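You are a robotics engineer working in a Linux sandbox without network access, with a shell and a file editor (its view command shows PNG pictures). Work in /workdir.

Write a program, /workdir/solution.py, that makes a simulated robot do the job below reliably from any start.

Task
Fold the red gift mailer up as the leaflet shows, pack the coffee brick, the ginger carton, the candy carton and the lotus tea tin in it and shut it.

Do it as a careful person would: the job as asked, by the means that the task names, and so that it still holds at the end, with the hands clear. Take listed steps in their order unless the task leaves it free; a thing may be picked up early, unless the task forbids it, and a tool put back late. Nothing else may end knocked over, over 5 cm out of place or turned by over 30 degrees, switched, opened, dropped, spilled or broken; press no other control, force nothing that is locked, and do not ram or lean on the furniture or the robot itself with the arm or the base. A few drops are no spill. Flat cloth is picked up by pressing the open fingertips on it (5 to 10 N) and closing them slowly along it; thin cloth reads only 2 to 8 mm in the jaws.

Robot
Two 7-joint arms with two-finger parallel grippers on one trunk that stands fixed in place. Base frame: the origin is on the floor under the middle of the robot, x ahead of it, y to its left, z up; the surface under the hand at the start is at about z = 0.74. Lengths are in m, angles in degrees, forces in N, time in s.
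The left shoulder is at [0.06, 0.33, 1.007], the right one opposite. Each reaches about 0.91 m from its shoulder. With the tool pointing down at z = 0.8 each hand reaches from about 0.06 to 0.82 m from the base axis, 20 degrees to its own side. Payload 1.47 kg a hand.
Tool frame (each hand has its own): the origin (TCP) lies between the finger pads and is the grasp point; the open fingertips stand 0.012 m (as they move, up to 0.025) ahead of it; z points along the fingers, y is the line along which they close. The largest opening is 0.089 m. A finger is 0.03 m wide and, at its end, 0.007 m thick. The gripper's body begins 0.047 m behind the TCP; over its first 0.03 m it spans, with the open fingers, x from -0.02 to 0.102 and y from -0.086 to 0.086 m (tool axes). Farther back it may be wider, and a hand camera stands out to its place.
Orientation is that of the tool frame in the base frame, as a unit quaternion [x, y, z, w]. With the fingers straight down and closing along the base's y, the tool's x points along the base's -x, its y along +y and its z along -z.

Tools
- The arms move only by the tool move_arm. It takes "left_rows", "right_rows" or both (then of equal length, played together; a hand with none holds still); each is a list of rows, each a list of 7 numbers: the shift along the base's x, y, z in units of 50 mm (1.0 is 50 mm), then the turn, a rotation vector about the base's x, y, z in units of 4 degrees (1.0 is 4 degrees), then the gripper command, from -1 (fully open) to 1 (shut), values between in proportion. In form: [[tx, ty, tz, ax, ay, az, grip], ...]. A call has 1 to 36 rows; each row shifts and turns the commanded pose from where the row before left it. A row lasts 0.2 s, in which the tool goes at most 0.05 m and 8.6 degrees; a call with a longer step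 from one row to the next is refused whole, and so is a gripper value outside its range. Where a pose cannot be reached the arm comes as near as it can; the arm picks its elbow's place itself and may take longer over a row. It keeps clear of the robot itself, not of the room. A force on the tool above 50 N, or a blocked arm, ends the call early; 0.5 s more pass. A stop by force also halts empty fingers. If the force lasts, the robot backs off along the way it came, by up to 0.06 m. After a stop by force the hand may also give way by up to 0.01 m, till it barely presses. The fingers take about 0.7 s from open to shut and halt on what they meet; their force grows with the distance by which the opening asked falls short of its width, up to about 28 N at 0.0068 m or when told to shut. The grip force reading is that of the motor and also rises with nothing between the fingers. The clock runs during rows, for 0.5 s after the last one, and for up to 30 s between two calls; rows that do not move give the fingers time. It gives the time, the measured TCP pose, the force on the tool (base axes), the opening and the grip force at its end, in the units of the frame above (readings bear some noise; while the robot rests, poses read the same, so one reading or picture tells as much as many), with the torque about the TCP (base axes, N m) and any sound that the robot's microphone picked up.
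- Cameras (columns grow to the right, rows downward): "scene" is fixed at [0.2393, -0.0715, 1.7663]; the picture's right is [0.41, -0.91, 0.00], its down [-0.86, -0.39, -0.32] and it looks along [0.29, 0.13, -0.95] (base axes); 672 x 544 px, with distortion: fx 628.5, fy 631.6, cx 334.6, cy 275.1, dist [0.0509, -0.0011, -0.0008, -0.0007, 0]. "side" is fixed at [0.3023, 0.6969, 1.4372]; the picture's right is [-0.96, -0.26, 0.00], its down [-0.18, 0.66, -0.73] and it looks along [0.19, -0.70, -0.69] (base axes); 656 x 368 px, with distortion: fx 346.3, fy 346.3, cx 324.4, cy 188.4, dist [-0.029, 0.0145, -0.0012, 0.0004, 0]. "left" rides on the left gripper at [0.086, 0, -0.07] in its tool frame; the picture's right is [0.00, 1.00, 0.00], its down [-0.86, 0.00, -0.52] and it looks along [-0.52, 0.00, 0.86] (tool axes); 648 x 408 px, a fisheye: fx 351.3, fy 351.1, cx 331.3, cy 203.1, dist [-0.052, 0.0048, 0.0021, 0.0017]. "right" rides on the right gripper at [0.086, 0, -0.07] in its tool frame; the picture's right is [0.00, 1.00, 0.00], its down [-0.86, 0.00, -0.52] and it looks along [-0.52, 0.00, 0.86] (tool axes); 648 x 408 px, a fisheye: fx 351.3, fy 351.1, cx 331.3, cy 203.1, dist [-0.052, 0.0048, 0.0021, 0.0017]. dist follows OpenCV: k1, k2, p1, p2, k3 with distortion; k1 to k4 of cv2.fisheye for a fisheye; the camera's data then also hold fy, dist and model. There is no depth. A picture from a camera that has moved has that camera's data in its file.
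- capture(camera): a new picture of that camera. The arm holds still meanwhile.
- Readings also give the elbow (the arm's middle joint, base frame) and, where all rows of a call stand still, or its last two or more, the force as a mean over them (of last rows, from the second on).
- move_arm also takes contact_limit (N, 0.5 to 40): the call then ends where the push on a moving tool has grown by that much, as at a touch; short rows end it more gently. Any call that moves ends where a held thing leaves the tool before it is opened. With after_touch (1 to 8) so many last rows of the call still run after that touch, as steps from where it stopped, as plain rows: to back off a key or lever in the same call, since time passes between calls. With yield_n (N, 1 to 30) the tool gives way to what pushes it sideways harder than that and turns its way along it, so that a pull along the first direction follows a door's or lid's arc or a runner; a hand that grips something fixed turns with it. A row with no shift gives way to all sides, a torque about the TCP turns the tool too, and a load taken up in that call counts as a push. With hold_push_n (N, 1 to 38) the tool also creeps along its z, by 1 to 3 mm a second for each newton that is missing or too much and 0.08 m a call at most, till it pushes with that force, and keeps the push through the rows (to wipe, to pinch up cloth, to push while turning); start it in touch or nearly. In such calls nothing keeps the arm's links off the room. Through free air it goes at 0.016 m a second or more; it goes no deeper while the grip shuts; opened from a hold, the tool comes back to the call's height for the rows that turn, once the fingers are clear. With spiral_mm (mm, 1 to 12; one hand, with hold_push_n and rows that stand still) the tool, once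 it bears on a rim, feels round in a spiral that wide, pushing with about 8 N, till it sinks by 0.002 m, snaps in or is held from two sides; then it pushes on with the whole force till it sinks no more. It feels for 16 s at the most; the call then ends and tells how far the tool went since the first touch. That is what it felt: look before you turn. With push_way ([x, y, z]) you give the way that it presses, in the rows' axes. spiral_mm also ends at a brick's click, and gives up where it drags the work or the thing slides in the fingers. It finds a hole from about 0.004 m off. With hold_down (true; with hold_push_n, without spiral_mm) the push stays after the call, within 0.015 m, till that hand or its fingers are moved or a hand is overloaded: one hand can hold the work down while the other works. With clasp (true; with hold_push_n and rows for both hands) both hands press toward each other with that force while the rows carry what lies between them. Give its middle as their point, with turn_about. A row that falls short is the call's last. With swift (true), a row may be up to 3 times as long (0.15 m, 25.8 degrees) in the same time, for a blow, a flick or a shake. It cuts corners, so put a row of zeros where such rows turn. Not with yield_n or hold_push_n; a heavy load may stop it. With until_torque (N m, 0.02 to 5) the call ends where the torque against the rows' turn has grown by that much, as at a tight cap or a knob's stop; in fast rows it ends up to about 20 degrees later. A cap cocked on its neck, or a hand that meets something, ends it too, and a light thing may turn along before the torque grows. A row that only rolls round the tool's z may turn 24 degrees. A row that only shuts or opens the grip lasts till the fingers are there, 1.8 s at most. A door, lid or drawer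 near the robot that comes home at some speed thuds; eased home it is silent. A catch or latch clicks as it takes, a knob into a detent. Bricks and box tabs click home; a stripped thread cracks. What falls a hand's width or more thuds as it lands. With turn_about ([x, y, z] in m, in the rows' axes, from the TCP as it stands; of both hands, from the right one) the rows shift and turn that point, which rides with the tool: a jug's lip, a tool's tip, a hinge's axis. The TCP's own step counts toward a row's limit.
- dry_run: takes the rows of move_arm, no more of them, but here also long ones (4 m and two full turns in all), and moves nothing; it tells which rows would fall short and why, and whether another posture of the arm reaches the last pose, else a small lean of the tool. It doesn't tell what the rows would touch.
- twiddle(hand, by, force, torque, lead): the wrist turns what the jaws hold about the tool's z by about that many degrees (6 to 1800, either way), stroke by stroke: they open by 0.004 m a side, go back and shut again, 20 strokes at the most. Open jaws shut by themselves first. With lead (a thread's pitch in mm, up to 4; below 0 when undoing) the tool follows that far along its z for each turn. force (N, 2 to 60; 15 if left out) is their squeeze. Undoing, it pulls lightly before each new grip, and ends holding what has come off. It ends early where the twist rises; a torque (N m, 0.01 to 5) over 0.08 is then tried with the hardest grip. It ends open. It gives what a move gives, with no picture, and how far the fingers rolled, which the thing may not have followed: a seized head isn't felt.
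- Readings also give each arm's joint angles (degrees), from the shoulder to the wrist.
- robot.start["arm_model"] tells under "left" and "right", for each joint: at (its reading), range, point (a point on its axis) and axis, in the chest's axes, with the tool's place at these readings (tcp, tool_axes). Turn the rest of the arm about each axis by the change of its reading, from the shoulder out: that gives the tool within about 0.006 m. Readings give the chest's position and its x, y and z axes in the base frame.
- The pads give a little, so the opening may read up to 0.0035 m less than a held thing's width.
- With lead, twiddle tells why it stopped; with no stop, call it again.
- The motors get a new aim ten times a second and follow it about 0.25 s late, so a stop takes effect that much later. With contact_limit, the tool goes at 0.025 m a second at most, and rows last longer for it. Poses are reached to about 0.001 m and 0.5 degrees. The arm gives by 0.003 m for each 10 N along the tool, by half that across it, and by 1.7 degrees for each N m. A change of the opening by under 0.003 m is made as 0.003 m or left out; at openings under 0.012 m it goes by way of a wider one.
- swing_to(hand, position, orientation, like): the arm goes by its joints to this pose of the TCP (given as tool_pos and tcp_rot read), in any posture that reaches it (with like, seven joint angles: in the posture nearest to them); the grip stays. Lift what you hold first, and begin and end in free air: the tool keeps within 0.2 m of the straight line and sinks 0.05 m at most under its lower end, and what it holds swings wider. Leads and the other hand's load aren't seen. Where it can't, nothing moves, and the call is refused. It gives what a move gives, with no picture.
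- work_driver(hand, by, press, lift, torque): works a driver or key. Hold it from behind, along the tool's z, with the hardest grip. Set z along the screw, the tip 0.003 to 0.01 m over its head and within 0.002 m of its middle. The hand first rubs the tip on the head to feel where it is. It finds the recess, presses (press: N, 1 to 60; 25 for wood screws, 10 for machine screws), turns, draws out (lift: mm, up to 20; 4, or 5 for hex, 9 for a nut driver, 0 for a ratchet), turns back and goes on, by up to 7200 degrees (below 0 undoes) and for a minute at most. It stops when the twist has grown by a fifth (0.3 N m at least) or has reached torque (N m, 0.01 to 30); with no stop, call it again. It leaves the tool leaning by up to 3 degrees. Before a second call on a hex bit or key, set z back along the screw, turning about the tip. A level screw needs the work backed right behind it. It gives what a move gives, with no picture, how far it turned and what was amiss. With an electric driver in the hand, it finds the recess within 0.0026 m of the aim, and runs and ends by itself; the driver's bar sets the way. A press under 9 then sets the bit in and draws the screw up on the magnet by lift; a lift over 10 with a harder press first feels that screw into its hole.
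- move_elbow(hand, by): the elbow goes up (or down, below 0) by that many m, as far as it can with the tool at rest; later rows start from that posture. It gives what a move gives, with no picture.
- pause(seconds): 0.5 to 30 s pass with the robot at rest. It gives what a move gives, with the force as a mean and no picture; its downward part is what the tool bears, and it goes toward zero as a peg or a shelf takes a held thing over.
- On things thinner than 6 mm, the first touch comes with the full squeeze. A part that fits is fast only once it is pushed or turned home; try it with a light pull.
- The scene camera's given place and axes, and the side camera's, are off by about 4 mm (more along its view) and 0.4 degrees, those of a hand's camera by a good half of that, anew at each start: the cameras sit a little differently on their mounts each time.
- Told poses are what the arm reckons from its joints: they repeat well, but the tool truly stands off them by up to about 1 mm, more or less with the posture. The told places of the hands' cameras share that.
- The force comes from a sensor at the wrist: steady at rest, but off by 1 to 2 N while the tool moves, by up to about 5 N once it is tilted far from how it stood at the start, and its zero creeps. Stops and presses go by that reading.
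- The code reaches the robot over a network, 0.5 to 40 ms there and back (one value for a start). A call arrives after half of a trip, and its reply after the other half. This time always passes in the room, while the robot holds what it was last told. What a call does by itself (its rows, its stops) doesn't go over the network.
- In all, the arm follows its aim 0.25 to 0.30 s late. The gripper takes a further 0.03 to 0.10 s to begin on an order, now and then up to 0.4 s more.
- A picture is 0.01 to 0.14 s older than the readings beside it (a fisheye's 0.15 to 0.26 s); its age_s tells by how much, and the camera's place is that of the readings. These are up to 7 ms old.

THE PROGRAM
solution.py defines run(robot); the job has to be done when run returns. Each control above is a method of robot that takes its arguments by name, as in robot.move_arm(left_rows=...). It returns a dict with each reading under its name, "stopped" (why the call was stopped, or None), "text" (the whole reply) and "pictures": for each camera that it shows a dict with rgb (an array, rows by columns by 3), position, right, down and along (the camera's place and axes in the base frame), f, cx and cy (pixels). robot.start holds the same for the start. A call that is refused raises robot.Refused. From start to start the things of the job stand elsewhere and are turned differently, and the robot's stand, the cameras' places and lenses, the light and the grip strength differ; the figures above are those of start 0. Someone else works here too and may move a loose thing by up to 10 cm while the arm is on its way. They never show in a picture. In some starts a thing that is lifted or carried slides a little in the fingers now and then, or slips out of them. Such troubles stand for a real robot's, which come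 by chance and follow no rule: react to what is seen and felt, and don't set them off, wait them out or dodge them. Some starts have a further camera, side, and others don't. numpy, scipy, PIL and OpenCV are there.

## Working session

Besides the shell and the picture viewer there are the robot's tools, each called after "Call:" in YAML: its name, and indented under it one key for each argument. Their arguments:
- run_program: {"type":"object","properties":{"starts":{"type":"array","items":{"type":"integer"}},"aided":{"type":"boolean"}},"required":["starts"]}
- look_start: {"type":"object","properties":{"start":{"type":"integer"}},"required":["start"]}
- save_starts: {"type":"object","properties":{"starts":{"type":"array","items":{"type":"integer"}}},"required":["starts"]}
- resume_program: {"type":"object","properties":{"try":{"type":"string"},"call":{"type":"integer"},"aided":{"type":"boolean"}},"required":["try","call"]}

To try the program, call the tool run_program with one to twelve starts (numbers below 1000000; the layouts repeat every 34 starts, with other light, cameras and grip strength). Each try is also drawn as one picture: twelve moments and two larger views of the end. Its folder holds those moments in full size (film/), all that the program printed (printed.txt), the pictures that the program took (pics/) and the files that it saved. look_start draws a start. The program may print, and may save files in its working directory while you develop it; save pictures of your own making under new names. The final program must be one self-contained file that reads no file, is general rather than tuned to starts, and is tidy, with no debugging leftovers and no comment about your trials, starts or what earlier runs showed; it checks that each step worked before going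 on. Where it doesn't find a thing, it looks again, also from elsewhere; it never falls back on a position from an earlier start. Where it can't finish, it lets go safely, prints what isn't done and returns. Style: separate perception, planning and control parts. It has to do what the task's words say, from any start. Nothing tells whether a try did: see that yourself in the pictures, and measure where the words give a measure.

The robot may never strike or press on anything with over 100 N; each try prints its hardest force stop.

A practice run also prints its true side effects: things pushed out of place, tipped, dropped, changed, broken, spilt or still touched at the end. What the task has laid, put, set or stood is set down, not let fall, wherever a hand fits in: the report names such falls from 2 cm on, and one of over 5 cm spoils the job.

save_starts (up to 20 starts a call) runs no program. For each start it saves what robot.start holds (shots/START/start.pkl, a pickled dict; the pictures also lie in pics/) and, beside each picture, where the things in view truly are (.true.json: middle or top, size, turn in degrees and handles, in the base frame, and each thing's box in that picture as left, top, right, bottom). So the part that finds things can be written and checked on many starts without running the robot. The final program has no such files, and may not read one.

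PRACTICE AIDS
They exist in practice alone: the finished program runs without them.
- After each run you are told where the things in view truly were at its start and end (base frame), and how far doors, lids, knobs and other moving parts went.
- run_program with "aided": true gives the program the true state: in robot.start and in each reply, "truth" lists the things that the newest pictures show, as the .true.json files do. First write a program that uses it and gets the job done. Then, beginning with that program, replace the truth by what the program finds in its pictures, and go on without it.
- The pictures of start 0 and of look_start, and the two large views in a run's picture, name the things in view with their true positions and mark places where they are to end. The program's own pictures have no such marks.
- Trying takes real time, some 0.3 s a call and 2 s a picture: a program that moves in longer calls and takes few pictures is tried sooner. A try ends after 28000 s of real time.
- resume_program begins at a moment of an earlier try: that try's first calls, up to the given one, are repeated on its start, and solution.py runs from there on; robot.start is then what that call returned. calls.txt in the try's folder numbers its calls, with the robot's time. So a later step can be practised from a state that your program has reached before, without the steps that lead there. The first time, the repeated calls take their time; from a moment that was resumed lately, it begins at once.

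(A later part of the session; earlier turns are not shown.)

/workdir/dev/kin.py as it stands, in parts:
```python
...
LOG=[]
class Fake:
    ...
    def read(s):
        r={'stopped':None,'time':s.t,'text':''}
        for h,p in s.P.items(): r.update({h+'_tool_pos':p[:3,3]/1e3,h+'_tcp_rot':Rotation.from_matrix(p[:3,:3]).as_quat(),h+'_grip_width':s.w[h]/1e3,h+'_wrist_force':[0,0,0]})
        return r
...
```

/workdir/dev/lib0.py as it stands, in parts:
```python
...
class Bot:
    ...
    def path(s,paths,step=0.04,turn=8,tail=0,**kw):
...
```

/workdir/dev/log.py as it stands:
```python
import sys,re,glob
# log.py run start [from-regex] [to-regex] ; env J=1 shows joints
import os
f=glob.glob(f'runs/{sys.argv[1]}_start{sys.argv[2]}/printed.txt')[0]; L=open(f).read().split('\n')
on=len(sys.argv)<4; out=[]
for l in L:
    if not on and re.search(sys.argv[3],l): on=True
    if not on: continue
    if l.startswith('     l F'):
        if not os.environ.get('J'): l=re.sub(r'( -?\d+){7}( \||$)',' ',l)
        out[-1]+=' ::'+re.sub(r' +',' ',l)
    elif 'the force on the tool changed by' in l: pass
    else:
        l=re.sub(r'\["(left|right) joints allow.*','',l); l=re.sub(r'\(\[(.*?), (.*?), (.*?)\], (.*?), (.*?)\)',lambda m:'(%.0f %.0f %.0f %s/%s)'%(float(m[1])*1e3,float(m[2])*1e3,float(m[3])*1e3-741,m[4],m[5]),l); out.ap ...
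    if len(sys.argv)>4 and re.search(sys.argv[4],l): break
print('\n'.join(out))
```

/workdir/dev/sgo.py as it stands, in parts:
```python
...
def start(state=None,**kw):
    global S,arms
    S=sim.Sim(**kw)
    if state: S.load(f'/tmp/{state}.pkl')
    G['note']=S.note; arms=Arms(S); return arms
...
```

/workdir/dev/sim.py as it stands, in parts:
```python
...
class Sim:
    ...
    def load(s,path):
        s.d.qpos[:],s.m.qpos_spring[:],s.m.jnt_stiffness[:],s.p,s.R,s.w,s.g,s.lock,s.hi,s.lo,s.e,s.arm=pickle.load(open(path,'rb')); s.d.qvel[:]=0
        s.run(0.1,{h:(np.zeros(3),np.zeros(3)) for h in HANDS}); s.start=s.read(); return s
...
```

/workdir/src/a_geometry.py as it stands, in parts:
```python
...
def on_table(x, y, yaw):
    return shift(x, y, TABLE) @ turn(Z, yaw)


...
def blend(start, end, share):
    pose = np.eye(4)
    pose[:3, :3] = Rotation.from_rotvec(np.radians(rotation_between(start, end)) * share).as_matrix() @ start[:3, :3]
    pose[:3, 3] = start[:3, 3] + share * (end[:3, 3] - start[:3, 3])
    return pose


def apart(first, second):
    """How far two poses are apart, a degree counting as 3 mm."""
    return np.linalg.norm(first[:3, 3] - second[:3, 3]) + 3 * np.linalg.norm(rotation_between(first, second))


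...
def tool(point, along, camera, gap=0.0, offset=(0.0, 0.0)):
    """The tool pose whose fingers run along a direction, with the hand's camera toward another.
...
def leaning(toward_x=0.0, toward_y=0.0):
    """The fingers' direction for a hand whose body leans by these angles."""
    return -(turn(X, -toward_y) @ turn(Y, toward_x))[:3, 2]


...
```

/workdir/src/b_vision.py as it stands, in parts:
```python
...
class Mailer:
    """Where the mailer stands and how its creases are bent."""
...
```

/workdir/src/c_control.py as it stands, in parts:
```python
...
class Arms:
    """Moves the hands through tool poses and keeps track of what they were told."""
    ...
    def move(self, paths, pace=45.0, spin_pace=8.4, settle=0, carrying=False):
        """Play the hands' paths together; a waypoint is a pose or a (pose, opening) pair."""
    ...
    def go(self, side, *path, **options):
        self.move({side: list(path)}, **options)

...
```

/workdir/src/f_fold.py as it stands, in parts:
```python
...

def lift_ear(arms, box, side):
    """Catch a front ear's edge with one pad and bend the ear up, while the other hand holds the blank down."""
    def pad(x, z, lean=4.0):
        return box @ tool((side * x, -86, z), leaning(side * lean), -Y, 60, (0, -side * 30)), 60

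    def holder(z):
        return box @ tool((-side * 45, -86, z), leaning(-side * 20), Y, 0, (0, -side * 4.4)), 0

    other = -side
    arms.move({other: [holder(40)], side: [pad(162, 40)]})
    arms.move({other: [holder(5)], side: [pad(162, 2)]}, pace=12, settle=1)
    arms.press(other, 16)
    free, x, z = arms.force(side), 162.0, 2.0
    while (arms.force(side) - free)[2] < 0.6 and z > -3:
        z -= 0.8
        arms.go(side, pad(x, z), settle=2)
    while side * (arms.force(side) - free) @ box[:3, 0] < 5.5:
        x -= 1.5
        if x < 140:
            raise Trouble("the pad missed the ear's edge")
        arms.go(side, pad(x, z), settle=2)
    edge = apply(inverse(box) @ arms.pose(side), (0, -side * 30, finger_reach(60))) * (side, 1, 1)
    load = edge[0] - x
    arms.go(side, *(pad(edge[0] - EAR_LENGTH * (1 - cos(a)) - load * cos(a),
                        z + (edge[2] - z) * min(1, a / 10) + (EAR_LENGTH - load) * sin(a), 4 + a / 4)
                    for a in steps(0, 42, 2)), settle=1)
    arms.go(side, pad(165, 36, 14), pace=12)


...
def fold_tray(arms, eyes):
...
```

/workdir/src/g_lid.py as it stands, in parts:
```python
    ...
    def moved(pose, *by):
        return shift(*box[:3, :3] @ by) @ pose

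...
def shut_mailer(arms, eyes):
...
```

```bash
cd /workdir && J=1 python dev/log.py 054 21 | grep -v " miss" | cut -c1-230
```

```text
 see blank [ 406.5 -114.6 -84.2] err [-0.5 -0.6 -0.2] n 1218 1.00
 see coffee brick [575. 188.7 10.6] err [-1. -0.3 -0.4] n 209 0.84 like 0.95
 see ginger carton [681.8 157.7 15.7] err [-0.2 -0.3 0.7] n 138 0.74 like 1.00
 see candy carton [ 493.5 -416.9 69.3] err [-0.5 0.1 1.3] n 193 0.92 like 1.00
 see lotus tea tin [ 720.4 -352.5 -0. ] err [-0.6 0.5 0. ] n 120 0.84 like 0.97
goal [425. 0.]
 see coffee brick [575.7 189.1 10.1] err [-0.3 0.1 -0.9] n 35 0.80 like 0.87
[gripped coffee brick] t 23.4 (407 -114 0 -84.0/0)  :: l F[ 0.1 0.1 -0.1] w48.0 142 -51 -118 109 -55 57 -120 | r F[-0.2 0.1 0.4] w88.8 90 -12 -64 118 -11 68 -170
 >> 24.8 stopped in row 5 (left hand): the held thing left the tool; the commanded pose is now the measured one
 see coffee brick [574.4 188.1 10.7] err [-0.6 -0.9 0.7] n 46 0.82 like 0.54
 see ginger carton [682.7 157.7 13.9] err [ 0.7 -0.3 -1.1] n 32 0.80 like 1.00
[gripped ginger carton] t 37.3 (407 -114 0 -84.0/0)  :: l F[ 0. -0.1 0.1] w43.3 160 -64 -124 77 -54 67 -125 | r F[ 0.1 -0.3 0.4] w88.8 90 -12 -64 118 -11 68 -170
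set down at [ 0.4 0.1 -0.2] [0.1 0. 0.3]
 see coffee brick [575.2 189.3 10.4] err [0.2 0.3 0.4] n 35 0.88 like 0.90
[gripped coffee brick] t 54.3 (407 -114 0 -84.0/0)  :: l F[-0.1 0.1 1.1] w48.0 140 -52 -116 109 -57 58 -119 | r F[-0.1 -0. 0.2] w88.8 90 -12 -64 118 -11 68 -170
set down at [-0.6 -0.3 -0.1] [ 0.1 -0.1 -0.5]
 see mailer [ 406.8 -114.1 -84.2] err [-0.2 -0.1 -0.2] n 480 0.98
[pressing] t 68.8 (407 -115 1 -84.0/0)  :: l F[-1.3 2.8 5.9] w0.0 163 -37 -126 124 -42 35 -86 | r F[-3.2 -1.4 7.6] w0.0 67 18 -54 142 44 33 -173
[drawn] t 71.8 (427 -11 1 -83.0/0)  :: l F[-0.3 -1.8 5.4] w0.0 140 -34 -121 133 -41 33 -100 | r F[ 0. -2.3 4.8] w0.0 72 26 -46 130 46 36 -159
 see mailer [426.5 -9.5 -83.6] err [-0.5 0.5 -0.6] n 496 0.93
[pressing] t 76.9 (427 -10 1 -83.0/0)  :: l F[-1.7 2.1 7.3] w0.0 146 -31 -124 134 -37 30 -97 | r F[-1.4 -0.4 5.3] w0.0 71 27 -48 130 48 38 -166
[drawn] t 80.0 (427 -3 1 -89.0/0)  :: l F[-2.9 0.4 7.2] w0.0 144 -34 -123 130 -39 34 -105 | r F[ 1.7 -0.2 3.9] w0.0 75 25 -49 133 48 34 -158
 see mailer [426.3 -2.4 -88.9] err [-0.7 0.6 0.1] n 548 0.99
 see blank [426.4 -2.7 -89. ] err [-0.6 0.3 0. ] n 1278 1.00
 see coffee brick [391.1 304.1 -88.7] err [ 1.1 -1.9 1.3] n 105 0.61 like 0.90
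 see ginger carton [600.5 302.1 89.7] err [ 0.5 -1.9 -0.3] n 204 0.83 like 1.00
 see candy carton [ 493. -416.6 68.3] err [-1. 0.4 0.3] n 188 0.89 like 1.00
 see lotus tea tin [ 720.1 -352.6 -0. ] err [-0.9 0.4 0. ] n 121 0.83 like 0.97
[ear lifted] t 119.8 (427 -3 1 -89.0/0) rf=15 :: l F[-3.5 4.7 15.7] w0.0 79 10 -33 148 69 20 -16 | r F[ 0.1 -0.1 -0.2] w60.1 92 -22 -71 161 -19 23 -143
[ear pinched] t 125.0 (427 -3 1 -89.0/0) rf=55 :: l F[-3.2 4.5 15.4] w0.0 79 10 -33 148 69 20 -16 | r F[ 0.6 -1.9 -0.1] w2.8 110 -40 -108 163 -34 6 -150
[wall up] t 132.2 (427 -3 0 -89.0/0) F=64 rf=54 :: l F[-0.4 0.7 -0.4] w30.0 51 -10 -0 141 -12 43 150 | r F[ 0. -2.1 7.5] w3.2 133 -69 -120 111 -5 77 -138
[handover] t 137.2 (427 -2 1 -88.0/0) F=64 rf=54 :: l F[-0.8 1.2 -0.1] w2.8 -44 -30 107 152 24 9 136 | r F[ 0.3 -1.8 7. ] w3.2 134 -70 -120 111 -5 77 -138
[ear flat] t 144.5 (427 -4 0 -89.0/0) F=87 rf=-29 :: l F[-1.1 1.5 4.2] w2.8 -72 -19 120 137 27 34 117 | r F[1.2 0. 0.3] w0.0 110 -25 -93 155 -38 26 -130
[front over] t 154.8 (427 -3 0 -89.0/0) F=139 rf=-9 lf=-7 :: l F[ 2. -2.9 4.4] w2.8 -127 -55 145 81 44 104 99 | r F[ 0.3 0.2 -0.1] w0.0 88 -37 -73 145 -34 49 -140
 see slope [-15.3 -1.7 0.8 -1.3 -2.7 0.3 0.1] 379 0.9818652849740933 17
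[at wing] t 169.6 (424 -3 192 -89.0/17) F=43 rf=-3 :: l F[-1. 1.5 -0.7] w2.8 -4 -44 56 142 18 46 130 | r F[ 0.6 -0.5 0.1] w60.1 139 -77 -123 81 33 76 -14
[back up] t 176.4 (500 -1 1 -90.0/1) F=77 B=96 L=12 rf=-3 :: l F[-2.5 1.7 2.1] w2.8 -2 18 42 134 -46 28 168 | r F[ 3.7 -1.6 1.3] w3.2 105 -80 -103 132 5 29 -122
[back over] t 190.1 (493 2 1 -88.0/0) L=-28 rf=-3 rb=-5 :: l F[-0.5 0.7 -0. ] w23.9 -2 -21 35 158 9 28 115 | r F[-3. -3.3 14.4] w3.2 100 -82 -106 139 2 27 -125
[released] t 195.0 (486 1 0 -90.0/0) F=76 :: l F[-0.5 0.9 0. ] w23.9 -2 -21 35 158 9 28 115 | r F[ 0.2 -0.1 0.3] w60.1 110 -73 -106 112 11 54 -95
 see mailer [485.3 1.6 -89.5] err [-0.7 0.6 0.5] F=76(?) B=76(?) L=-10(?) rf=0(-3) n 468 0.98
[back ear] t 221.5 (486 2 1 -89.0/0) F=88 B=69 rf=-3 rb=152 :: l F[0.4 0.5 1.4] w2.8 127 -49 -106 141 -61 27 -23 | r F[-0.2 -0.5 0.2] w0.0 122 -82 -108 124 -57 31 -140
[front ear] t 233.1 (485 2 1 -90.0/0) F=88 B=69 rf=159 rb=87 :: l F[-0.3 0.2 1.1] w2.8 127 -49 -106 141 -61 27 -23 | r F[ 0.9 -0.6 0.2] w0.0 138 -52 -107 128 -60 45 -112
[ears] t 235.1 (485 2 1 -90.0/0) F=88 rf=90 rb=87 :: l F[0.5 0. 1.1] w2.8 127 -49 -106 141 -61 27 -23 | r F[0.3 0.1 0. ] w0.0 119 -49 -91 132 -51 53 -121
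[back ear] t 258.4 (485 2 1 -90.0/0) F=87 B=69 rf=90 rb=87 lb=154 :: l F[-0.1 -0. 2.3] w0.0 118 -94 -104 124 -70 40 -133 | r F[ 0.4 -0.6 0.4] w2.8 128 -48 -106 140 -59 26 -25
[front ear] t 269.9 (485 2 1 -89.0/0) F=88 B=69 rf=90 lf=156 rb=87 lb=87 :: l F[0.8 0.3 0.6] w0.0 134 -67 -100 127 -73 57 -105 | r F[-0.5 -0.3 0.4] w2.8 128 -48 -106 140 -59 26 -25
[ears] t 271.9 (485 2 1 -89.0/0) F=88 rf=90 lf=89 rb=87 lb=87 :: l F[0.4 0.2 0.5] w0.0 118 -64 -87 132 -63 64 -114 | r F[ 0.2 -0.4 0.4] w2.8 128 -48 -106 140 -59 26 -25
[ears done] t 278.9 (485 2 0 -89.0/0) rf=90 lf=89 rb=87 lb=87 :: l F[ 0.9 -0.2 1.9] w0.0 89 -71 -70 126 -31 69 -55 | r F[ 0.2 -0.2 0.1] w30.0 91 -77 -59 137 -46 82 -126
 see mailer [484.3 1.9 -89.5] err [-0.7 -0.1 -0.5] F=81(?) B=69(?) L=-11(?) lf=86(89) rf=86(90) lb=88(87) rb=86(87) n 549 0.95
[back taken] t 285.4 (487 2 0 -90.0/0) F=81 B=82 L=-11 rf=90 rb=89 lb=87 :: l F[ 0.5 -0.3 2. ] w0.0 89 -71 -70 126 -31 69 -55 | r F[ 0.2 -0.2 0.2] w2.8 138 -56 -103 125 -82 59 -100
 see mailer [486.3 2. -90.4] err [-0.7 -0. -0.4] F=81(81) B=82(82) L=-11(-11) n 365 0.97
[ears pinched] t 292.7 (487 2 1 -90.0/0) rf=90 lf=90 rb=89 lb=90 :: l F[ 0.2 0.2 -0.2] w3.2 138 -66 -98 120 -73 72 -107 | r F[ 0.2 -0. 0.3] w2.8 138 -56 -103 125 -82 59 -100
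[pushed] t 300.2 (487 2 0 -90.0/0) F=81 B=82 L=-11 rf=90 lf=91 lb=91 :: l F[-2.7 2.3 11. ] w3.2 138 -66 -98 119 -73 72 -107 | r F[0.8 0. 0.2] w30.0 90 -71 -70 126 -31 69 -55
 see mailer [486.8 1.3 -90.4] err [-0.2 -0.7 -0.4] F=81(81) B=82(82) L=-11(-11) n 342 0.89
[pushed] t 301.8 (487 2 0 -90.0/0) F=87 B=88 L=-11 rf=90 lf=91 lb=91 :: l F[-1.8 1.8 11. ] w3.2 139 -67 -99 119 -74 71 -107 | r F[0.8 0. 0.3] w30.0 90 -71 -70 126 -31 69 -55
 see mailer [487.4 0.9 -90.4] err [ 0.4 -1.1 -0.4] F=87(87) B=88(88) L=-11(-11) n 313 0.87
[relaxed] t 303.2 (487 2 1 -90.0/0) F=87 B=88 L=-11 rf=90 lf=90 lb=90 :: l F[0.2 0.3 0.3] w2.8 139 -67 -99 119 -73 71 -107 | r F[ 0.6 -0.2 0.2] w30.0 90 -71 -70 126 -31 69 -55
[under] t 307.7 (487 3 16 -90.0/8) F=87 Lo=8 lf=90 lb=90 :: l F[0.8 0. 0.7] w3.2 131 -70 -98 123 -75 65 -110 | r F[0.4 0. 0.5] w0.0 89 -101 -104 132 -65 56 -152
[over] t 312.9 (488 1 0 -90.0/0) Ro=90 Rt=79 Ri=12 rf=90 lf=90 rb=90 lb=90 :: l F[-0.1 0.3 0.1] w3.2 139 -67 -99 119 -74 72 -107 | r F[0.8 0.4 1.9] w56.0 138 -63 -94 118 -67 74 -107
[down] t 315.3 (488 1 1 -90.0/0) Ro=89 Rt=98 Ri=61 rf=89 lf=90 rb=89 lb=90 :: l F[ 0. -0.1 0.1] w3.2 139 -67 -99 119 -74 72 -107 | r F[0.2 1.3 1.8] w32.3 141 -66 -101 119 -74 70 -105
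[nearly] t 316.9 (487 1 1 -90.0/0) Ro=89 Rt=72 Ri=102 rf=90 lf=90 rb=90 lb=90 :: l F[-0.1 -1.1 0.1] w3.2 139 -67 -99 119 -74 71 -107 | r F[0.8 1.8 0. ] w15.5 140 -66 -100 120 -73 70 -105
[squeezed] t 318.3 (488 2 1 -90.0/0) Ro=90 Rt=70 Ri=110 rf=90 lf=90 rb=90 lb=90 :: l F[0.7 0.7 0.1] w2.8 139 -67 -99 119 -74 72 -107 | r F[0.3 0.2 1.3] w9.2 139 -66 -100 120 -73 70 -106
[rolled] t 320.3 (488 1 1 -90.0/0) Ro=90 Rt=76 Ri=103 rf=90 lf=90 rb=90 lb=90 :: l F[0.5 0.5 0. ] w2.8 139 -67 -99 119 -74 72 -107 | r F[ 0.6 -0.6 0.3] w27.6 136 -62 -92 119 -65 75 -108
 >> 323.0 heard: click, click
[seated 50] t 325.9 (488 2 0 -90.0/0) Ro=90 Rt=93 Ri=88 rf=90 lf=90 rb=90 lb=90 :: l F[ 1.6 0.9 -0.1] w2.8 139 -67 -99 119 -74 72 -107 | r F[-5.9 -6.4 23.9] w0.0 138 -63 -94 119 -68 74 -107
[under] t 335.1 (489 0 16 -90.0/8) F=87 Ro=90 Rt=92 Ri=88 rf=90 rb=90 :: l F[0.8 0.7 2.3] w0.0 90 -99 -104 131 -62 56 -154 | r F[0.6 0.2 0.7] w9.7 130 -68 -96 124 -72 65 -110
[over] t 340.3 (489 2 1 -90.0/0) Ro=90 Rt=92 Ri=88 Lo=90 Lt=78 Li=12 rf=90 lf=90 rb=90 lb=90 :: l F[1.1 0.7 2.1] w55.6 138 -61 -95 119 -66 72 -109 | r F[ 0.1 -0.5 0.8] w9.7 138 -65 -97 120 -71 72 -106
[down] t 342.7 (489 2 1 -90.0/0) Ro=90 Rt=92 Ri=88 Lo=89 Lt=98 Li=60 rf=90 lf=89 rb=90 lb=90 :: l F[ 0.3 -0.6 0.7] w32.3 141 -64 -102 119 -71 67 -107 | r F[0.7 0.9 0.4] w9.7 138 -65 -97 120 -71 72 -106
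[nearly] t 344.3 (489 2 1 -90.0/0) Ro=90 Rt=92 Ri=88 Lo=89 Lt=72 Li=101 rf=90 lf=90 rb=90 lb=90 :: l F[ 0.2 -1.4 -0.1] w16.0 140 -64 -102 120 -72 68 -107 | r F[0.7 1.6 0.4] w9.7 138 -65 -97 120 -71 72 -106
[squeezed] t 345.6 (489 1 1 -90.0/0) Ro=90 Rt=92 Ri=88 Lo=90 Lt=72 Li=108 rf=90 lf=90 rb=90 lb=90 :: l F[0.3 0.9 0.2] w9.2 139 -64 -102 120 -72 68 -107 | r F[ 0.7 -0.6 0.3] w9.7 138 -65 -97 120 -71 72 -106
[rolled] t 347.8 (489 2 1 -90.0/0) Ro=90 Rt=92 Ri=88 Lo=90 Lt=77 Li=102 rf=90 lf=90 rb=90 lb=90 :: l F[0.4 1. 0.2] w28.0 136 -60 -92 119 -64 74 -110 | r F[ 0.4 -0.3 0.4] w9.7 138 -65 -97 120 -71 72 -106
 >> 350.6 heard: click, click
[seated 47] t 354.4 (489 2 0 -90.0/0) Ro=90 Rt=92 Ri=88 Lo=90 Lt=94 Li=86 rf=90 lf=90 rb=90 lb=90 :: l F[-5. 7. 25.2] w0.0 137 -61 -95 119 -66 72 -109 | r F[ 1.6 -0.9 0.4] w9.7 138 -65 -97 120 -71 72 -106
 see mailer [488.8 1.4 -90.4] err [-0.2 -0.6 -0.4] L=-10(-11) n 524 0.91
[tray] t 360.8 (489 2 0 -90.0/0) L=-11 Ro=90 Rt=91 Ri=88 Lo=90 Lt=93 Li=86 :: l F[0.6 0.4 0.8] w0.0 90 -77 -59 137 -45 82 -126 | r F[ 0.3 -0.1 0.1] w29.5 91 -79 -59 138 -46 83 -124
 see coffee brick [390.3 306.2 -90. ] err [ 0.3 0.2 -0. ] n 31 0.79 like 0.76
[gripped coffee brick] t 369.8 (489 2 0 -90.0/0) Ro=90 Rt=91 Ri=88 Lo=90 Lt=93 Li=86 lf=90 :: l F[0. 1. 0.2] w78.0 80 -67 -91 159 -94 62 -118 | r F[ 0.6 -0.3 0.4] w29.5 91 -79 -59 138 -47 83 -124
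[gate coffee brick] t 372.2 (489 2 0 -90.0/0) F=89 Ro=90 Rt=91 Ri=88 Lo=90 Lt=93 Li=86 lf=90 :: l F[-0.1 1.1 -0.4] w78.0 93 -65 -86 148 -84 65 -117 | r F[ 0.5 -0.1 0.5] w29.5 91 -79 -59 138 -46 83 -124
 see mailer [488. 0.7 -90.4] err [-1. -1.3 -0.4] L=-10(?) n 346 0.93
[over coffee brick] t 375.6 (489 2 0 -90.0/0) F=89 B=89 L=-11 Ro=90 Rt=91 Ri=88 Lo=90 Lt=93 Li=86 :: l F[-0.3 0.8 -0.8] w78.0 146 -59 -99 125 -80 65 -91 | r F[ 0.8 -0.1 0.2] w29.5 91 -79 -59 138 -46 83 -124
set down at [-0.6 0.3 -0.5] [0. 0.6 0. ]
[put coffee brick] t 381.4 (489 2 0 -90.0/0) F=89 B=89 L=-11 Rt=91 Ri=88 Lo=90 Lt=93 Li=86 :: l F[ 0.1 0.9 -0.3] w84.4 143 -55 -90 124 -73 70 -95 | r F[0.7 0. 0.5] w29.5 91 -79 -59 138 -46 83 -124
 see candy carton [ 493.9 -417.6 68.3] err [-0.1 -0.6 0.3] n 35 0.83 like 0.93
[gripped candy carton] t 393.1 (489 2 0 -90.0/0) F=89 L=-11 Ro=90 Rt=91 Ri=88 Lo=90 Lt=93 Li=86 :: l F[0.5 0.1 0.8] w84.4 93 -82 -59 137 -49 86 -123 | r F[ 0.9 -0.4 0.2] w39.6 95 -53 -103 129 -65 58 -36
[gate candy carton] t 395.7 (489 2 0 -90.0/0) F=89 Ro=90 Rt=91 Ri=88 Lo=90 Lt=93 Li=86 :: l F[0.6 0. 0.9] w84.4 93 -82 -59 137 -49 86 -123 | r F[ 0.4 -0.6 -0.3] w39.6 98 -49 -88 142 -60 60 -37
 see mailer [488.5 0.9 -90.3] err [-0.5 -1.1 -0.3] L=-10(?) n 363 0.94
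[over candy carton] t 399.1 (489 2 0 -90.0/0) F=89 B=89 L=-11 Ro=90 Rt=91 Ri=88 Lt=93 Li=86 rb=90 :: l F[0.6 0.2 1.2] w84.4 93 -82 -59 137 -49 86 -123 | r F[ 0.5 -0.6 -0.5] w39.6 151 -48 -108 117 -56 60 -18
set down at [ 1.1 0.5 -0.4] [ 1.1 -0.4 0. ]
[put candy carton] t 404.8 (489 2 0 -90.0/0) F=89 B=89 L=-11 Ro=90 Rt=91 Ri=88 rf=90 rb=90 :: l F[0.4 0.2 1.1] w84.4 93 -82 -59 137 -49 86 -123 | r F[ 0.7 -0.3 0.6] w46.1 146 -45 -100 115 -49 66 -21
 see ginger carton [600.9 305.6 90. ] err [0.9 1.6 0. ] n 41 0.89 like 1.00
[gripped ginger carton] t 417.0 (489 2 0 -90.0/0) Ro=90 Rt=91 Ri=88 Lo=90 Lt=93 Li=86 rf=90 lf=90 :: l F[-0.3 0.8 0.1] w69.2 114 -74 -99 118 -90 67 -128 | r F[ 0.5 -0.6 0.5] w46.1 95 -84 -58 137 -50 88 -121
[gate ginger carton] t 419.6 (489 2 0 -90.0/0) F=89 Ro=90 Rt=91 Lo=90 Lt=93 Li=86 rf=90 lf=90 :: l F[-0.2 0.9 -0.3] w69.2 93 -70 -85 149 -86 70 -116 | r F[ 1. -0.6 0.6] w46.1 95 -84 -58 137 -50 88 -121
 see mailer [488.5 0.5 -90.4] err [-0.5 -1.5 -0.4] L=-10(?) n 358 0.96
[over ginger carton] t 423.6 (489 2 0 -90.0/0) F=89 B=89 L=-11 Ro=90 Rt=91 Ri=88 Lt=93 Li=86 rf=90 :: l F[ 0.1 1. -0.6] w69.2 163 -67 -102 104 -82 73 -95 | r F[ 0.7 -0.3 0.3] w46.1 95 -84 -58 137 -50 88 -121
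set down at [ 0. -0.3 -0.8] [0. 0.6 0. ]
[put ginger carton] t 429.3 (489 0 0 -90.0/0) F=89 B=89 L=-11 Ro=90 Rt=91 Ri=88 Lt=93 rf=90 :: l F[ 0. 1.4 -0.1] w76.4 162 -62 -96 103 -76 76 -97 | r F[ 0.8 -0.4 0.2] w46.1 95 -84 -58 137 -50 88 -121
 see lotus tea tin [ 722. -351.7 0. ] err [1. 1.3 0. ] n 38 0.97 like 0.75
[gripped lotus tea tin] t 441.2 (489 0 0 -90.0/0) F=89 L=-11 Ro=90 Lo=90 Lt=93 Li=86 lf=90 :: l F[0.3 0.1 1. ] w76.4 96 -86 -58 136 -51 89 -121 | r F[ 0.5 -0.4 0.2] w50.0 140 -73 -108 79 -82 77 -84
[gate lotus tea tin] t 444.8 (489 0 0 -90.0/0) F=89 Ro=90 Rt=91 Ri=88 Lo=90 Lt=93 rf=90 lf=90 :: l F[0.4 0.3 0.7] w76.4 96 -86 -58 136 -51 89 -121 | r F[ 0.7 -0.2 -0.3] w50.0 93 -67 -84 149 -84 68 -115
 see mailer [488.6 -0.1 -90.4] err [-0.4 -0.1 -0.4] L=-10(?) n 335 0.92
[over lotus tea tin] t 448.8 (489 0 0 -90.0/0) F=89 B=89 L=-11 Rt=91 Ri=88 Lo=90 Lt=93 Li=86 lf=90 :: l F[0.5 0.1 0.5] w76.4 96 -86 -58 136 -51 89 -121 | r F[ 0.6 -0.5 -0.4] w50.0 166 -65 -103 102 -80 72 -95
set down at [-0.9 0.3 -0.3] [ 0.7 -0.1 0.5]
[put lotus tea tin] t 454.6 (489 1 0 -90.0/0) F=89 B=89 L=-11 Rt=91 Lo=90 Lt=93 Li=86 lf=90 :: l F[0.5 0. 0.6] w76.4 96 -86 -58 136 -51 89 -121 | r F[ 0.4 -0.5 0.2] w55.6 164 -61 -98 101 -74 76 -97
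 see mailer [489. 0.2 -90.2] err [ 0. -0.8 -0.2] L=-11(?) T=2(-0) lw=2(0) rw=3(1) n 370 0.89
[tuck pinched] t 474.6 (489 1 0 -90.0/0) B=89 L=-11 Lo=90 Lt=93 Li=86 lf=90 lb=90 :: l F[ 0.3 -0.9 4.7] w2.8 125 -71 -97 107 -34 59 -53 | r F[ 0.7 -0.3 0.3] w2.8 135 -66 -93 98 -30 61 -46
[tuck over] t 482.6 (491 2 0 -91.0/0) L=-12 T=111 Rt=91 Lo=90 Lt=93 Li=86 rb=90 lb=90 :: l F[ 2.4 -1.7 5.4] w2.8 125 -71 -97 107 -34 59 -52 | r F[-0.7 -1.9 2.9] w2.8 166 -61 -144 136 -34 -89 -128
[tuck left] t 486.6 (491 2 0 -90.0/0) B=90 L=-12 T=64 Lo=90 Lt=93 Li=86 lf=90 lb=90 :: l F[1.3 1.2 5.4] w2.8 124 -71 -97 107 -34 59 -53 | r F[ 0.3 -0.4 0.5] w30.0 102 -32 -84 158 -14 -27 -92
[wings pinched] t 493.9 (490 2 1 -91.0/0) L=-12 Ro=90 Rt=91 Ri=89 Lo=90 Lt=93 rb=90 lb=90 :: l F[1.3 0.6 5.2] w2.8 124 -71 -97 107 -34 59 -53 | r F[ 0.3 -0.7 0.2] w2.8 130 -49 -111 110 -5 51 -72
[wings in] t 497.0 (489 -1 0 -89.0/0) L=-12 T=64 Ro=90 Rt=91 Ri=89 Lt=93 rb=90 lb=90 rw=92 lw=91 :: l F[-0.9 0.1 3.2] w3.2 156 -10 -127 131 -53 27 74 | r F[-1.3 1.8 1.8] w3.2 172 -7 -142 132 -48 25 71
[lid tipped] t 499.6 (492 -1 1 -90.0/0) Ro=90 Rt=91 Ri=89 Lo=90 Lt=93 Li=87 rf=90 lf=90 rw=92 lw=92 :: l F[-1.5 1.5 5.1] w3.2 169 -40 -122 152 -141 103 154 | r F[-0.5 -0.4 -0.1] w3.2 171 -38 -123 152 -139 101 155
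[presser on] t 507.8 (490 0 0 -91.0/0) B=91 L=42 T=64 Lo=90 Lt=93 Li=87 lf=90 lb=90 rw=87 lw=92 :: l F[-3.2 2.2 3.9] w2.8 170 -40 -122 153 -142 103 154 | r F[ 4.6 -0.8 6. ] w50.4 159 -67 -98 90 -59 82 66
[lid half] t 514.7 (489 0 0 -91.0/0) F=90 B=91 L=53 T=58 Rt=91 Lt=93 rb=90 lb=90 rw=88 lw=88 :: l F[-1.3 1.7 -0.2] w0.0 125 -6 -71 141 -70 38 20 | r F[ 1.8 -0.9 5.2] w50.4 159 -67 -98 93 -60 80 67
[tuck pushed] t 517.3 (489 0 0 -91.0/0) F=90 B=91 L=54 T=115 Rt=91 Lt=93 rb=90 lb=90 rw=88 lw=88 :: l F[-5.7 2. 1.1] w0.0 113 15 -68 139 -58 16 13 | r F[ 2. -0.2 3.8] w50.0 159 -67 -98 93 -60 80 67
[tuck in] t 519.1 (490 1 0 -91.0/0) F=90 B=91 L=69 T=104 Rt=91 Ri=89 Lt=93 rb=90 rw=88 lw=88 :: l F[-6.3 2.3 -2.6] w0.0 113 20 -66 140 -58 12 17 | r F[ 2.7 -4.9 13.5] w51.9 157 -67 -99 97 -62 77 70
 >> 521.0 stopped in row 2 (right hand): the held thing left the tool; the commanded pose is now the measured one
[guide off] t 522.7 (489 1 0 -91.0/0) F=90 B=91 L=78 T=99 Rt=91 Ri=89 Lt=93 rb=90 rw=89 lw=89 :: l F[-1.2 1.7 -0.3] w0.0 91 -49 -52 160 -85 59 5 | r F[ 0.5 -0.6 3.8] w50.4 157 -67 -99 98 -62 77 70
[pressed] t 524.3 (489 1 0 -91.0/0) F=90 B=91 L=85 T=94 Rt=91 Ri=89 Lt=93 rb=90 rw=89 lw=89 :: l F[-1.1 1.5 -0.1] w0.0 91 -49 -52 160 -85 59 6 | r F[-2.5 -4.1 11.5] w51.2 157 -67 -100 98 -63 76 70
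[pressed front] t 531.4 (489 1 0 -91.0/0) F=89 B=91 L=90 T=90 Rt=91 Ri=89 Lt=93 rf=90 rw=89 lw=89 :: l F[-1.2 1.5 -0.2] w0.0 91 -49 -52 160 -85 59 6 | r F[-0.1 -1.8 4.8] w50.4 153 -65 -98 109 -63 73 76
[shut] t 532.5 (489 1 0 -91.0/0) F=89 B=91 L=90 T=90 Rt=91 Ri=89 Lt=93 rf=90 rw=89 lw=89 :: l F[-1.3 1.3 0. ] w0.0 91 -49 -52 160 -85 59 6 | r F[ 0.6 -0.6 0.3] w50.0 152 -62 -91 106 -58 79 74
 see mailer [488. 0.1 -91.3] err [-1. -0.9 -0.3] L=89(90) n 358 0.81
[end] t 535.7 None F=89 B=91 L=90 T=90 Ro=90 Rt=91 Ri=89 Lo=90 Lt=93 Li=87 rw=89 lw=89 :: l F[ 0.5 -0.1 1.2] w0.0 95 -81 -68 124 -40 75 -48 | r F[ 0.7 -0.6 0.2] w50.0 103 -98 -60 122 -54 89 -37
```

```bash
cd /workdir && ls runs/054_start21; head -30 runs/054_start21/calls.txt | cut -c1-300; python - <<'EOF'
import pickle,numpy as np
S=pickle.load(open('shots/0/start.pkl','rb'))
np.set_printoptions(precision=4,suppress=True)
for h in('left','right'):
    A=S['arm_model'][h]
    for k,v in A.items(): print(h,k,np.array(v).tolist())
print([k for k in S])
EOF
```

```text
calls.txt
film
film.png
pics
printed.txt
solution.py
1 1.2 s swing_to
2 7.6 s swing_to
3 8.6 s move_arm
4 8.6 s capture
5 8.6 s capture
6 8.7 s capture
7 11.7 s move_arm
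8 11.7 s capture
9 11.8 s capture
10 15.4 s move_arm
11 15.4 s capture
12 15.5 s capture
13 18.3 s move_arm
14 18.3 s capture
15 19.7 s move_arm
16 21.7 s move_arm
17 23.4 s move_arm
18 23.4 s capture
19 24.8 s move_arm
20 26.0 s move_arm
21 27.0 s move_arm
22 28.5 s move_arm
23 28.6 s capture
24 29.6 s move_arm
25 32.0 s move_arm
26 32.0 s capture
27 33.5 s move_arm
28 35.4 s move_arm
29 37.3 s move_arm
30 37.4 s capture
left at [37.37, -22.17, -15.42, 122.2, -5.79, 79.22, -155.88]
left range [[-175.0, 175.0], [-116.0, 118.0], [-175.0, 175.0], [-3.0, 181.0], [-175.0, 175.0], [-95.0, 178.0], [-175.0, 175.0]]
left point [[0.06, 0.33, 0.0], [0.06, 0.33, 0.0], [-0.0279, 0.3971, 0.2713], [0.0178, 0.3798, 0.2904], [0.3412, 0.2435, 0.3026], [0.3412, 0.2435, 0.3026], [0.4107, 0.2123, 0.2057]]
left axis [[0.0, 0.0, -1.0], [0.607, 0.7947, 0.0], [0.2999, -0.2291, -0.926], [0.3895, 0.9155, -0.1003], [-0.8967, 0.4019, 0.1856], [0.4087, 0.9127, -0.0013], [-0.0008, 0.0018, 1.0]]
left slides [False, False, False, False, False, False, False]
left tcp [0.4108, 0.212, 0.0559]
left tool_axes [[-1.0, 0.0001, -0.0008], [0.0001, 1.0, -0.0018], [0.0008, -0.0018, -1.0]]
right at [80.11, -31.44, -48.45, 125.25, -23.5, 77.76, -138.53]
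right range [[-175.0, 175.0], [-116.0, 118.0], [-175.0, 175.0], [-3.0, 181.0], [-175.0, 175.0], [-95.0, 178.0], [-175.0, 175.0]]
right point [[0.06, -0.33, 0.0], [0.06, -0.33, 0.0], [0.0337, -0.4806, 0.25], [0.0776, -0.458, 0.2681], [0.3603, -0.2498, 0.2658], [0.3603, -0.2498, 0.2658], [0.4174, -0.1994, 0.1689]]
right axis [[0.0, 0.0, 1.0], [-0.9851, 0.1717, 0.0], [-0.0896, -0.5139, 0.8532], [-0.5438, 0.7429, 0.3904], [0.7331, 0.6469, -0.2098], [-0.6616, 0.7499, 0.0006], [0.0013, 0.0019, -1.0]]
right slides [False, False, False, False, False, False, False]
right tcp [0.4176, -0.1991, 0.0191]
right tool_axes [[-1.0, 0.001, -0.0013], [0.001, 1.0, 0.0019], [0.0013, 0.0019, -1.0]]
['stopped', 'text', 'time', 'left_tool_pos', 'left_tcp_rot', 'left_wrist_force', 'left_torque', 'left_grip_width', 'left_finger_force', 'left_joint angles', 'left_elbow', 'right_tool_pos', 'right_tcp_rot', 'right_wrist_force', 'right_torque', 'right_grip_width', 'right_finger_force', 'right_joint angles', 'right_elbow', 'chest position', 'chest axes', 'pictures', 'arm_model']
```

```bash
cd /workdir && cat > dev/ikfit.py <<'EOF'
"""Replay the mock's path with an IK model from note to note and compare with a real log."""
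import sys,re; sys.path.insert(0,'dev')
from kin import *
import kin, arm
G=kin.__dict__; G['report']=lambda *a:None; G['LAST']={}; G['print']=lambda *a,**k:None
def real_notes(run,start):
    L=open(f'runs/{run}_start{start}/printed.txt').read().split('\n'); out=[]
    for a,b in zip(L,L[1:]):
        m=re.match(r'\[(.*?)\] t',a)
        if m:
            q=[np.array(p.split()[-7:],float) for p in b.split('|')]; out.append((m[1],dict(left=q[0],right=q[1])))
    return out
class E:
    def __init__(s,box): s.mailer=Mailer(box); s.goods={}
    def look(s,*a,**k): return []
    def find_mailer(s,v,loose=(),expected=None):
        s.mailer=Mailer(s.mailer.box,{**s.mailer.angles,**(expected or {})}); return s.mailer
    def find_slope(s,*a): return -16
def lift(arms,box,side):
    other=-side
    def pad(x, z, lean=4.0): return box @ tool((side * x, -86, z), leaning(side * lean), -Y, 60, (0, -side * 30)), 60
    def holder(z): return box @ tool((-side * 45, -86, z), leaning(-side * 20), Y, 0, (0, -side * 4.4)), 0
    arms.move({other: [holder(40)], side: [pad(162, 40)]}); arms.move({other:[holder(3)],side:[pad(160,0)]}); arms.go(side,pad(165,36,14))
G['lift_ear']=lift
class F(Fake):
    def swing_to(s,**k):
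        r=Fake.swing_to(s,**k); LOG.append(('swing',k['hand'],k['like'],s.P[k['hand']])); return r
def paths(x0):
    LOG.clear(); rb=F(); arms=Arms(rb); e=E(on_table(x0,-2,-89)); fold_tray(arms,e); e.mailer=Mailer(on_table(489,0,-90),{'lid':-11}); shut_mailer(arms,e); return list(LOG)
def solve(A,q,P,W,null,n=6):
    p,R=P[:3,3]/1e3,P[:3,:3]
    for k in range(n):
        t,Q,Pt,Ax=A.fk(q); e=np.r_[p-t,0.3*Rotation.from_matrix(R@Q.T).as_rotvec()]; J=np.r_[np.cross(Ax,t-Pt).T,0.3*Ax.T]
        Ji=W@J.T@np.linalg.inv(J@W@J.T+1e-4*np.eye(6)); dq=Ji@e
        if k==0: dq+=(np.eye(7)-Ji@J)@null(q)
        q=np.clip(q+np.degrees(np.clip(dq,-.3,.3)),*A.rg.T)
    return q
if __name__=='__main__':
    N=real_notes('054',21); L=paths(426); A={h:arm.Arm(h) for h in('left','right')}
    i=[t for t,_ in N].index('ear lifted'); q=None; prev=None
    for e in L:
        if isinstance(e,str):
            tag=e.split()[0] if e.startswith('seated') else e
            j=next((j for j in range(i,len(N)) if N[j][0].startswith(tag)),None)
            if j is None: continue
            i=j+1
            if q:
                for h in q:
                    if moved[h]>3: __builtins__.print(f'{tag:14s}',h[0],moved[h],'SW' if sw[h] else '  ',np.round(q[h]).astype(int),N[j][1][h].astype(int))
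            q={h:v.copy() for h,v in N[j][1].items()}; moved=dict.fromkeys(q,0); sw=dict.fromkeys(q,0)
        elif isinstance(e,tuple):
            if q: q[e[1]]=solve(A[e[1]],np.array(e[2]),e[3],np.eye(7),lambda q:np.zeros(7),30); sw[e[1]]=1
        else:
            if q:
                for h in q:
                    if apart(e[h][0],prev[h][0])>0.01:
                        moved[h]+=1
                        for s in(.5,1): q[h]=solve(A[h],q[h],blend(prev[h][0],e[h][0],s),np.eye(7),lambda q:np.zeros(7),3)
            prev=e
EOF
python dev/ikfit.py
```

```text
ear pinched    r 14    [ 110  -38 -104  165  -17    4 -162] [ 110  -40 -108  163  -34    6 -150]
wall up        l 13    [ 54 -10  -2 141 -12  44 150] [ 51 -10   0 141 -12  43 150]
wall up        r 13    [ 134  -69 -120  111   -5   76 -138] [ 133  -69 -120  111   -5   77 -138]
handover       l 7    [ 42   6   8 147 -65  23 175] [-44 -30 107 152  24   9 136]
ear flat       l 12    [-73 -19 120 137  27  35 118] [-72 -19 120 137  27  34 117]
ear flat       r 20    [ 110  -25  -92  155  -37   25 -130] [ 110  -25  -93  155  -38   26 -130]
front over     l 9    [-127  -55  145   81   43  104   99] [-127  -55  145   81   44  104   99]
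front over     r 4    [  87  -36  -72  145  -33   49 -140] [  88  -37  -73  145  -34   49 -140]
at wing        l 16    [ -5 -44  56 142  18  46 129] [ -4 -44  56 142  18  46 130]
at wing        r 40    [ 139  -76 -124   81   34   76  -15] [ 139  -77 -123   81   33   76  -14]
back up        l 20    [ -3  19  43 134 -47  29 169] [ -2  18  42 134 -46  28 168]
back up        r 23    [ 105  -81 -103  132    2   30 -120] [ 105  -80 -103  132    5   29 -122]
back over      l 6    [ -2 -21  35 158   9  28 115] [ -2 -21  35 158   9  28 115]
back over      r 11    [ 101  -81 -107  139    4   27 -125] [ 100  -82 -106  139    2   27 -125]
released       r 7    [ 110  -72 -107  112   12   54  -96] [ 110  -73 -106  112   11   54  -95]
back ear       l 29 SW [ 126  -56 -104  139  -67   33  -20] [ 127  -49 -106  141  -61   27  -23]
back ear       r 43 SW [ 121  -86 -107  124  -61   34 -138] [ 122  -82 -108  124  -57   31 -140]
front ear      r 34    [ 138  -52 -107  128  -60   45 -111] [ 138  -52 -107  128  -60   45 -112]
ears           r 7    [ 118  -49  -91  132  -51   53 -122] [ 119  -49  -91  132  -51   53 -121]
back ear       l 35    [ 119  -95 -103  123  -70   41 -133] [ 118  -94 -104  124  -70   40 -133]
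back ear       r 22 SW [ 126  -56 -104  139  -67   33  -20] [ 128  -48 -106  140  -59   26  -25]
front ear      l 34    [ 134  -66 -100  127  -72   57 -106] [ 134  -67 -100  127  -73   57 -105]
ears           l 7    [ 119  -64  -87  131  -63   64 -114] [ 118  -64  -87  132  -63   64 -114]
ears done      l 12 SW [ 92 -75 -69 125 -35  72 -52] [ 89 -71 -70 126 -31  69 -55]
ears done      r 14 SW [  85  -68  -59  138  -39   75 -132] [  91  -77  -59  137  -46   82 -126]
back taken     r 12    [ 138  -56 -103  125  -81   59 -100] [ 138  -56 -103  125  -82   59 -100]
ears pinched   l 15    [ 139  -67  -98  119  -73   72 -107] [ 138  -66  -98  120  -73   72 -107]
pushed         r 15 SW [ 92 -75 -69 125 -35  72 -52] [ 90 -71 -70 126 -31  69 -55]
under          l 13    [ 132  -71  -99  123  -75   64 -110] [ 131  -70  -98  123  -75   65 -110]
under          r 16    [  87 -108 -102  131  -70   64 -150] [  89 -101 -104  132  -65   56 -152]
over           l 4    [ 139  -67 -100  119  -74   71 -107] [ 139  -67  -99  119  -74   72 -107]
over           r 20    [ 139  -63  -94  118  -68   74 -107] [ 138  -63  -94  118  -67   74 -107]
down           r 9    [ 141  -66 -101  119  -73   70 -106] [ 141  -66 -101  119  -74   70 -105]
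nearly         r 4    [ 139  -66 -100  120  -73   70 -106] [ 140  -66 -100  120  -73   70 -105]
seated         r 10    [ 138  -63  -96  120  -69   72 -107] [ 138  -63  -94  119  -68   74 -107]
under          l 12    [  89 -102 -104  131  -66   58 -152] [  90  -99 -104  131  -62   56 -154]
under          r 11    [ 130  -69  -96  124  -72   65 -110] [ 130  -68  -96  124  -72   65 -110]
over           l 20    [ 139  -61  -95  119  -66   73 -108] [ 138  -61  -95  119  -66   72 -109]
over           r 4    [ 138  -64  -98  120  -70   71 -107] [ 138  -65  -97  120  -71   72 -106]
down           l 9    [ 141  -64 -102  119  -72   68 -106] [ 141  -64 -102  119  -71   67 -107]
nearly         l 4    [ 140  -63 -102  120  -71   67 -107] [ 140  -64 -102  120  -72   68 -107]
seated         l 10    [ 138  -62  -97  120  -68   71 -108] [ 137  -61  -95  119  -66   72 -109]
tray           l 6 SW [  85  -68  -59  138  -39   75 -132] [  90  -77  -59  137  -45   82 -126]
tray           r 7 SW [  85  -68  -59  138  -39   75 -132] [  91  -79  -59  138  -46   83 -124]
tuck pinched   l 18 SW [124 -76 -94 106 -39  61 -49] [125 -71 -97 107 -34  59 -53]
tuck pinched   r 19 SW [136 -70 -91  97 -34  64 -44] [135 -66 -93  98 -30  61 -46]
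tuck over      r 14    [ 175  -56 -153  134  -30  -93 -119] [ 166  -61 -144  136  -34  -89 -128]
tuck left      r 8    [102 -24 -90 155 -34 -28 -71] [102 -32 -84 158 -14 -27 -92]
wings pinched  r 13    [ 130  -49 -111  109   -5   51  -72] [ 130  -49 -111  110   -5   51  -72]
wings in       l 12    [ 158  -10 -129  131  -52   28   73] [ 156  -10 -127  131  -53   27   74]
wings in       r 12    [ 175   -7 -146  131  -46   25   70] [ 172   -7 -142  132  -48   25   71]
lid tipped     l 10    [ 175  -34 -127  152 -136   98  159] [ 169  -40 -122  152 -141  103  154]
lid tipped     r 10    [ 175  -34 -127  152 -136   98  159] [ 171  -38 -123  152 -139  101  155]
presser on     r 25    [ 161  -59 -106   92  -50   75   62] [159 -67 -98  90 -59  82  66]
lid half       l 19    [112  -4 -58 141 -68  36  19] [125  -6 -71 141 -70  38  20]
tuck pushed    l 10    [114  16 -68 139 -57  16  12] [113  15 -68 139 -58  16  13]
tuck in        l 5    [113  20 -67 140 -58  13  17] [113  20 -66 140 -58  12  17]
tuck in        r 6    [157 -67 -99  98 -63  76  70] [157 -67 -99  97 -62  77  70]
guide off      l 5    [ 91 -49 -51 160 -85  59   6] [ 91 -49 -52 160 -85  59   5]
pressed        r 5    [ 157  -68 -100   99  -64   75   70] [ 157  -67 -100   98  -63   76   70]
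pressed front  r 7    [153 -65 -98 109 -64  73  76] [153 -65 -98 109 -63  73  76]
```

```bash
cd /workdir && cat dev/sv.py; ls dev view | head -80; ls runs | tail -30
```

```text
import pickle,glob,numpy as np,cv2
STARTS=[2,3,12,15,16,17,19,21,22,25,31,33]
def survey(s): return pickle.load(open(f'/workdir/runs/052_start{s}/survey.pkl','rb'))
def sheet(ims,cols,path='view/c.png',size=None):
    ims=[cv2.resize(i,size,interpolation=cv2.INTER_AREA) if size else i for i in ims]; ims+=[ims[0]*0]*(-len(ims)%cols)
    cv2.imwrite(path,np.vstack([np.hstack(ims[i:i+cols]) for i in range(0,len(ims),cols)])[...,::-1])
dev:
arm.py
blank.npy
crop.py
e1.py
e2.py
e3.py
e4.py
e5.py
geo.py
go.py
ikfit.py
kin.py
lib0.py
log.py
m1.py
m2.py
mk.sh
mock.py
real.py
sgo.py
sim.py
summ.py
sv.py
t1.py
vv.py

view:
a.png
c.png
046_start0
047_start0
048_start0
049_start0
050_start0
051_start0
052_start12
052_start15
052_start16
052_start17
052_start19
052_start2
052_start21
052_start22
052_start25
052_start3
052_start31
052_start33
053_start12
053_start17
053_start21
053_start3
053_start30
053_start7
054_start12
054_start17
054_start21
054_start3
054_start30
054_start7
```

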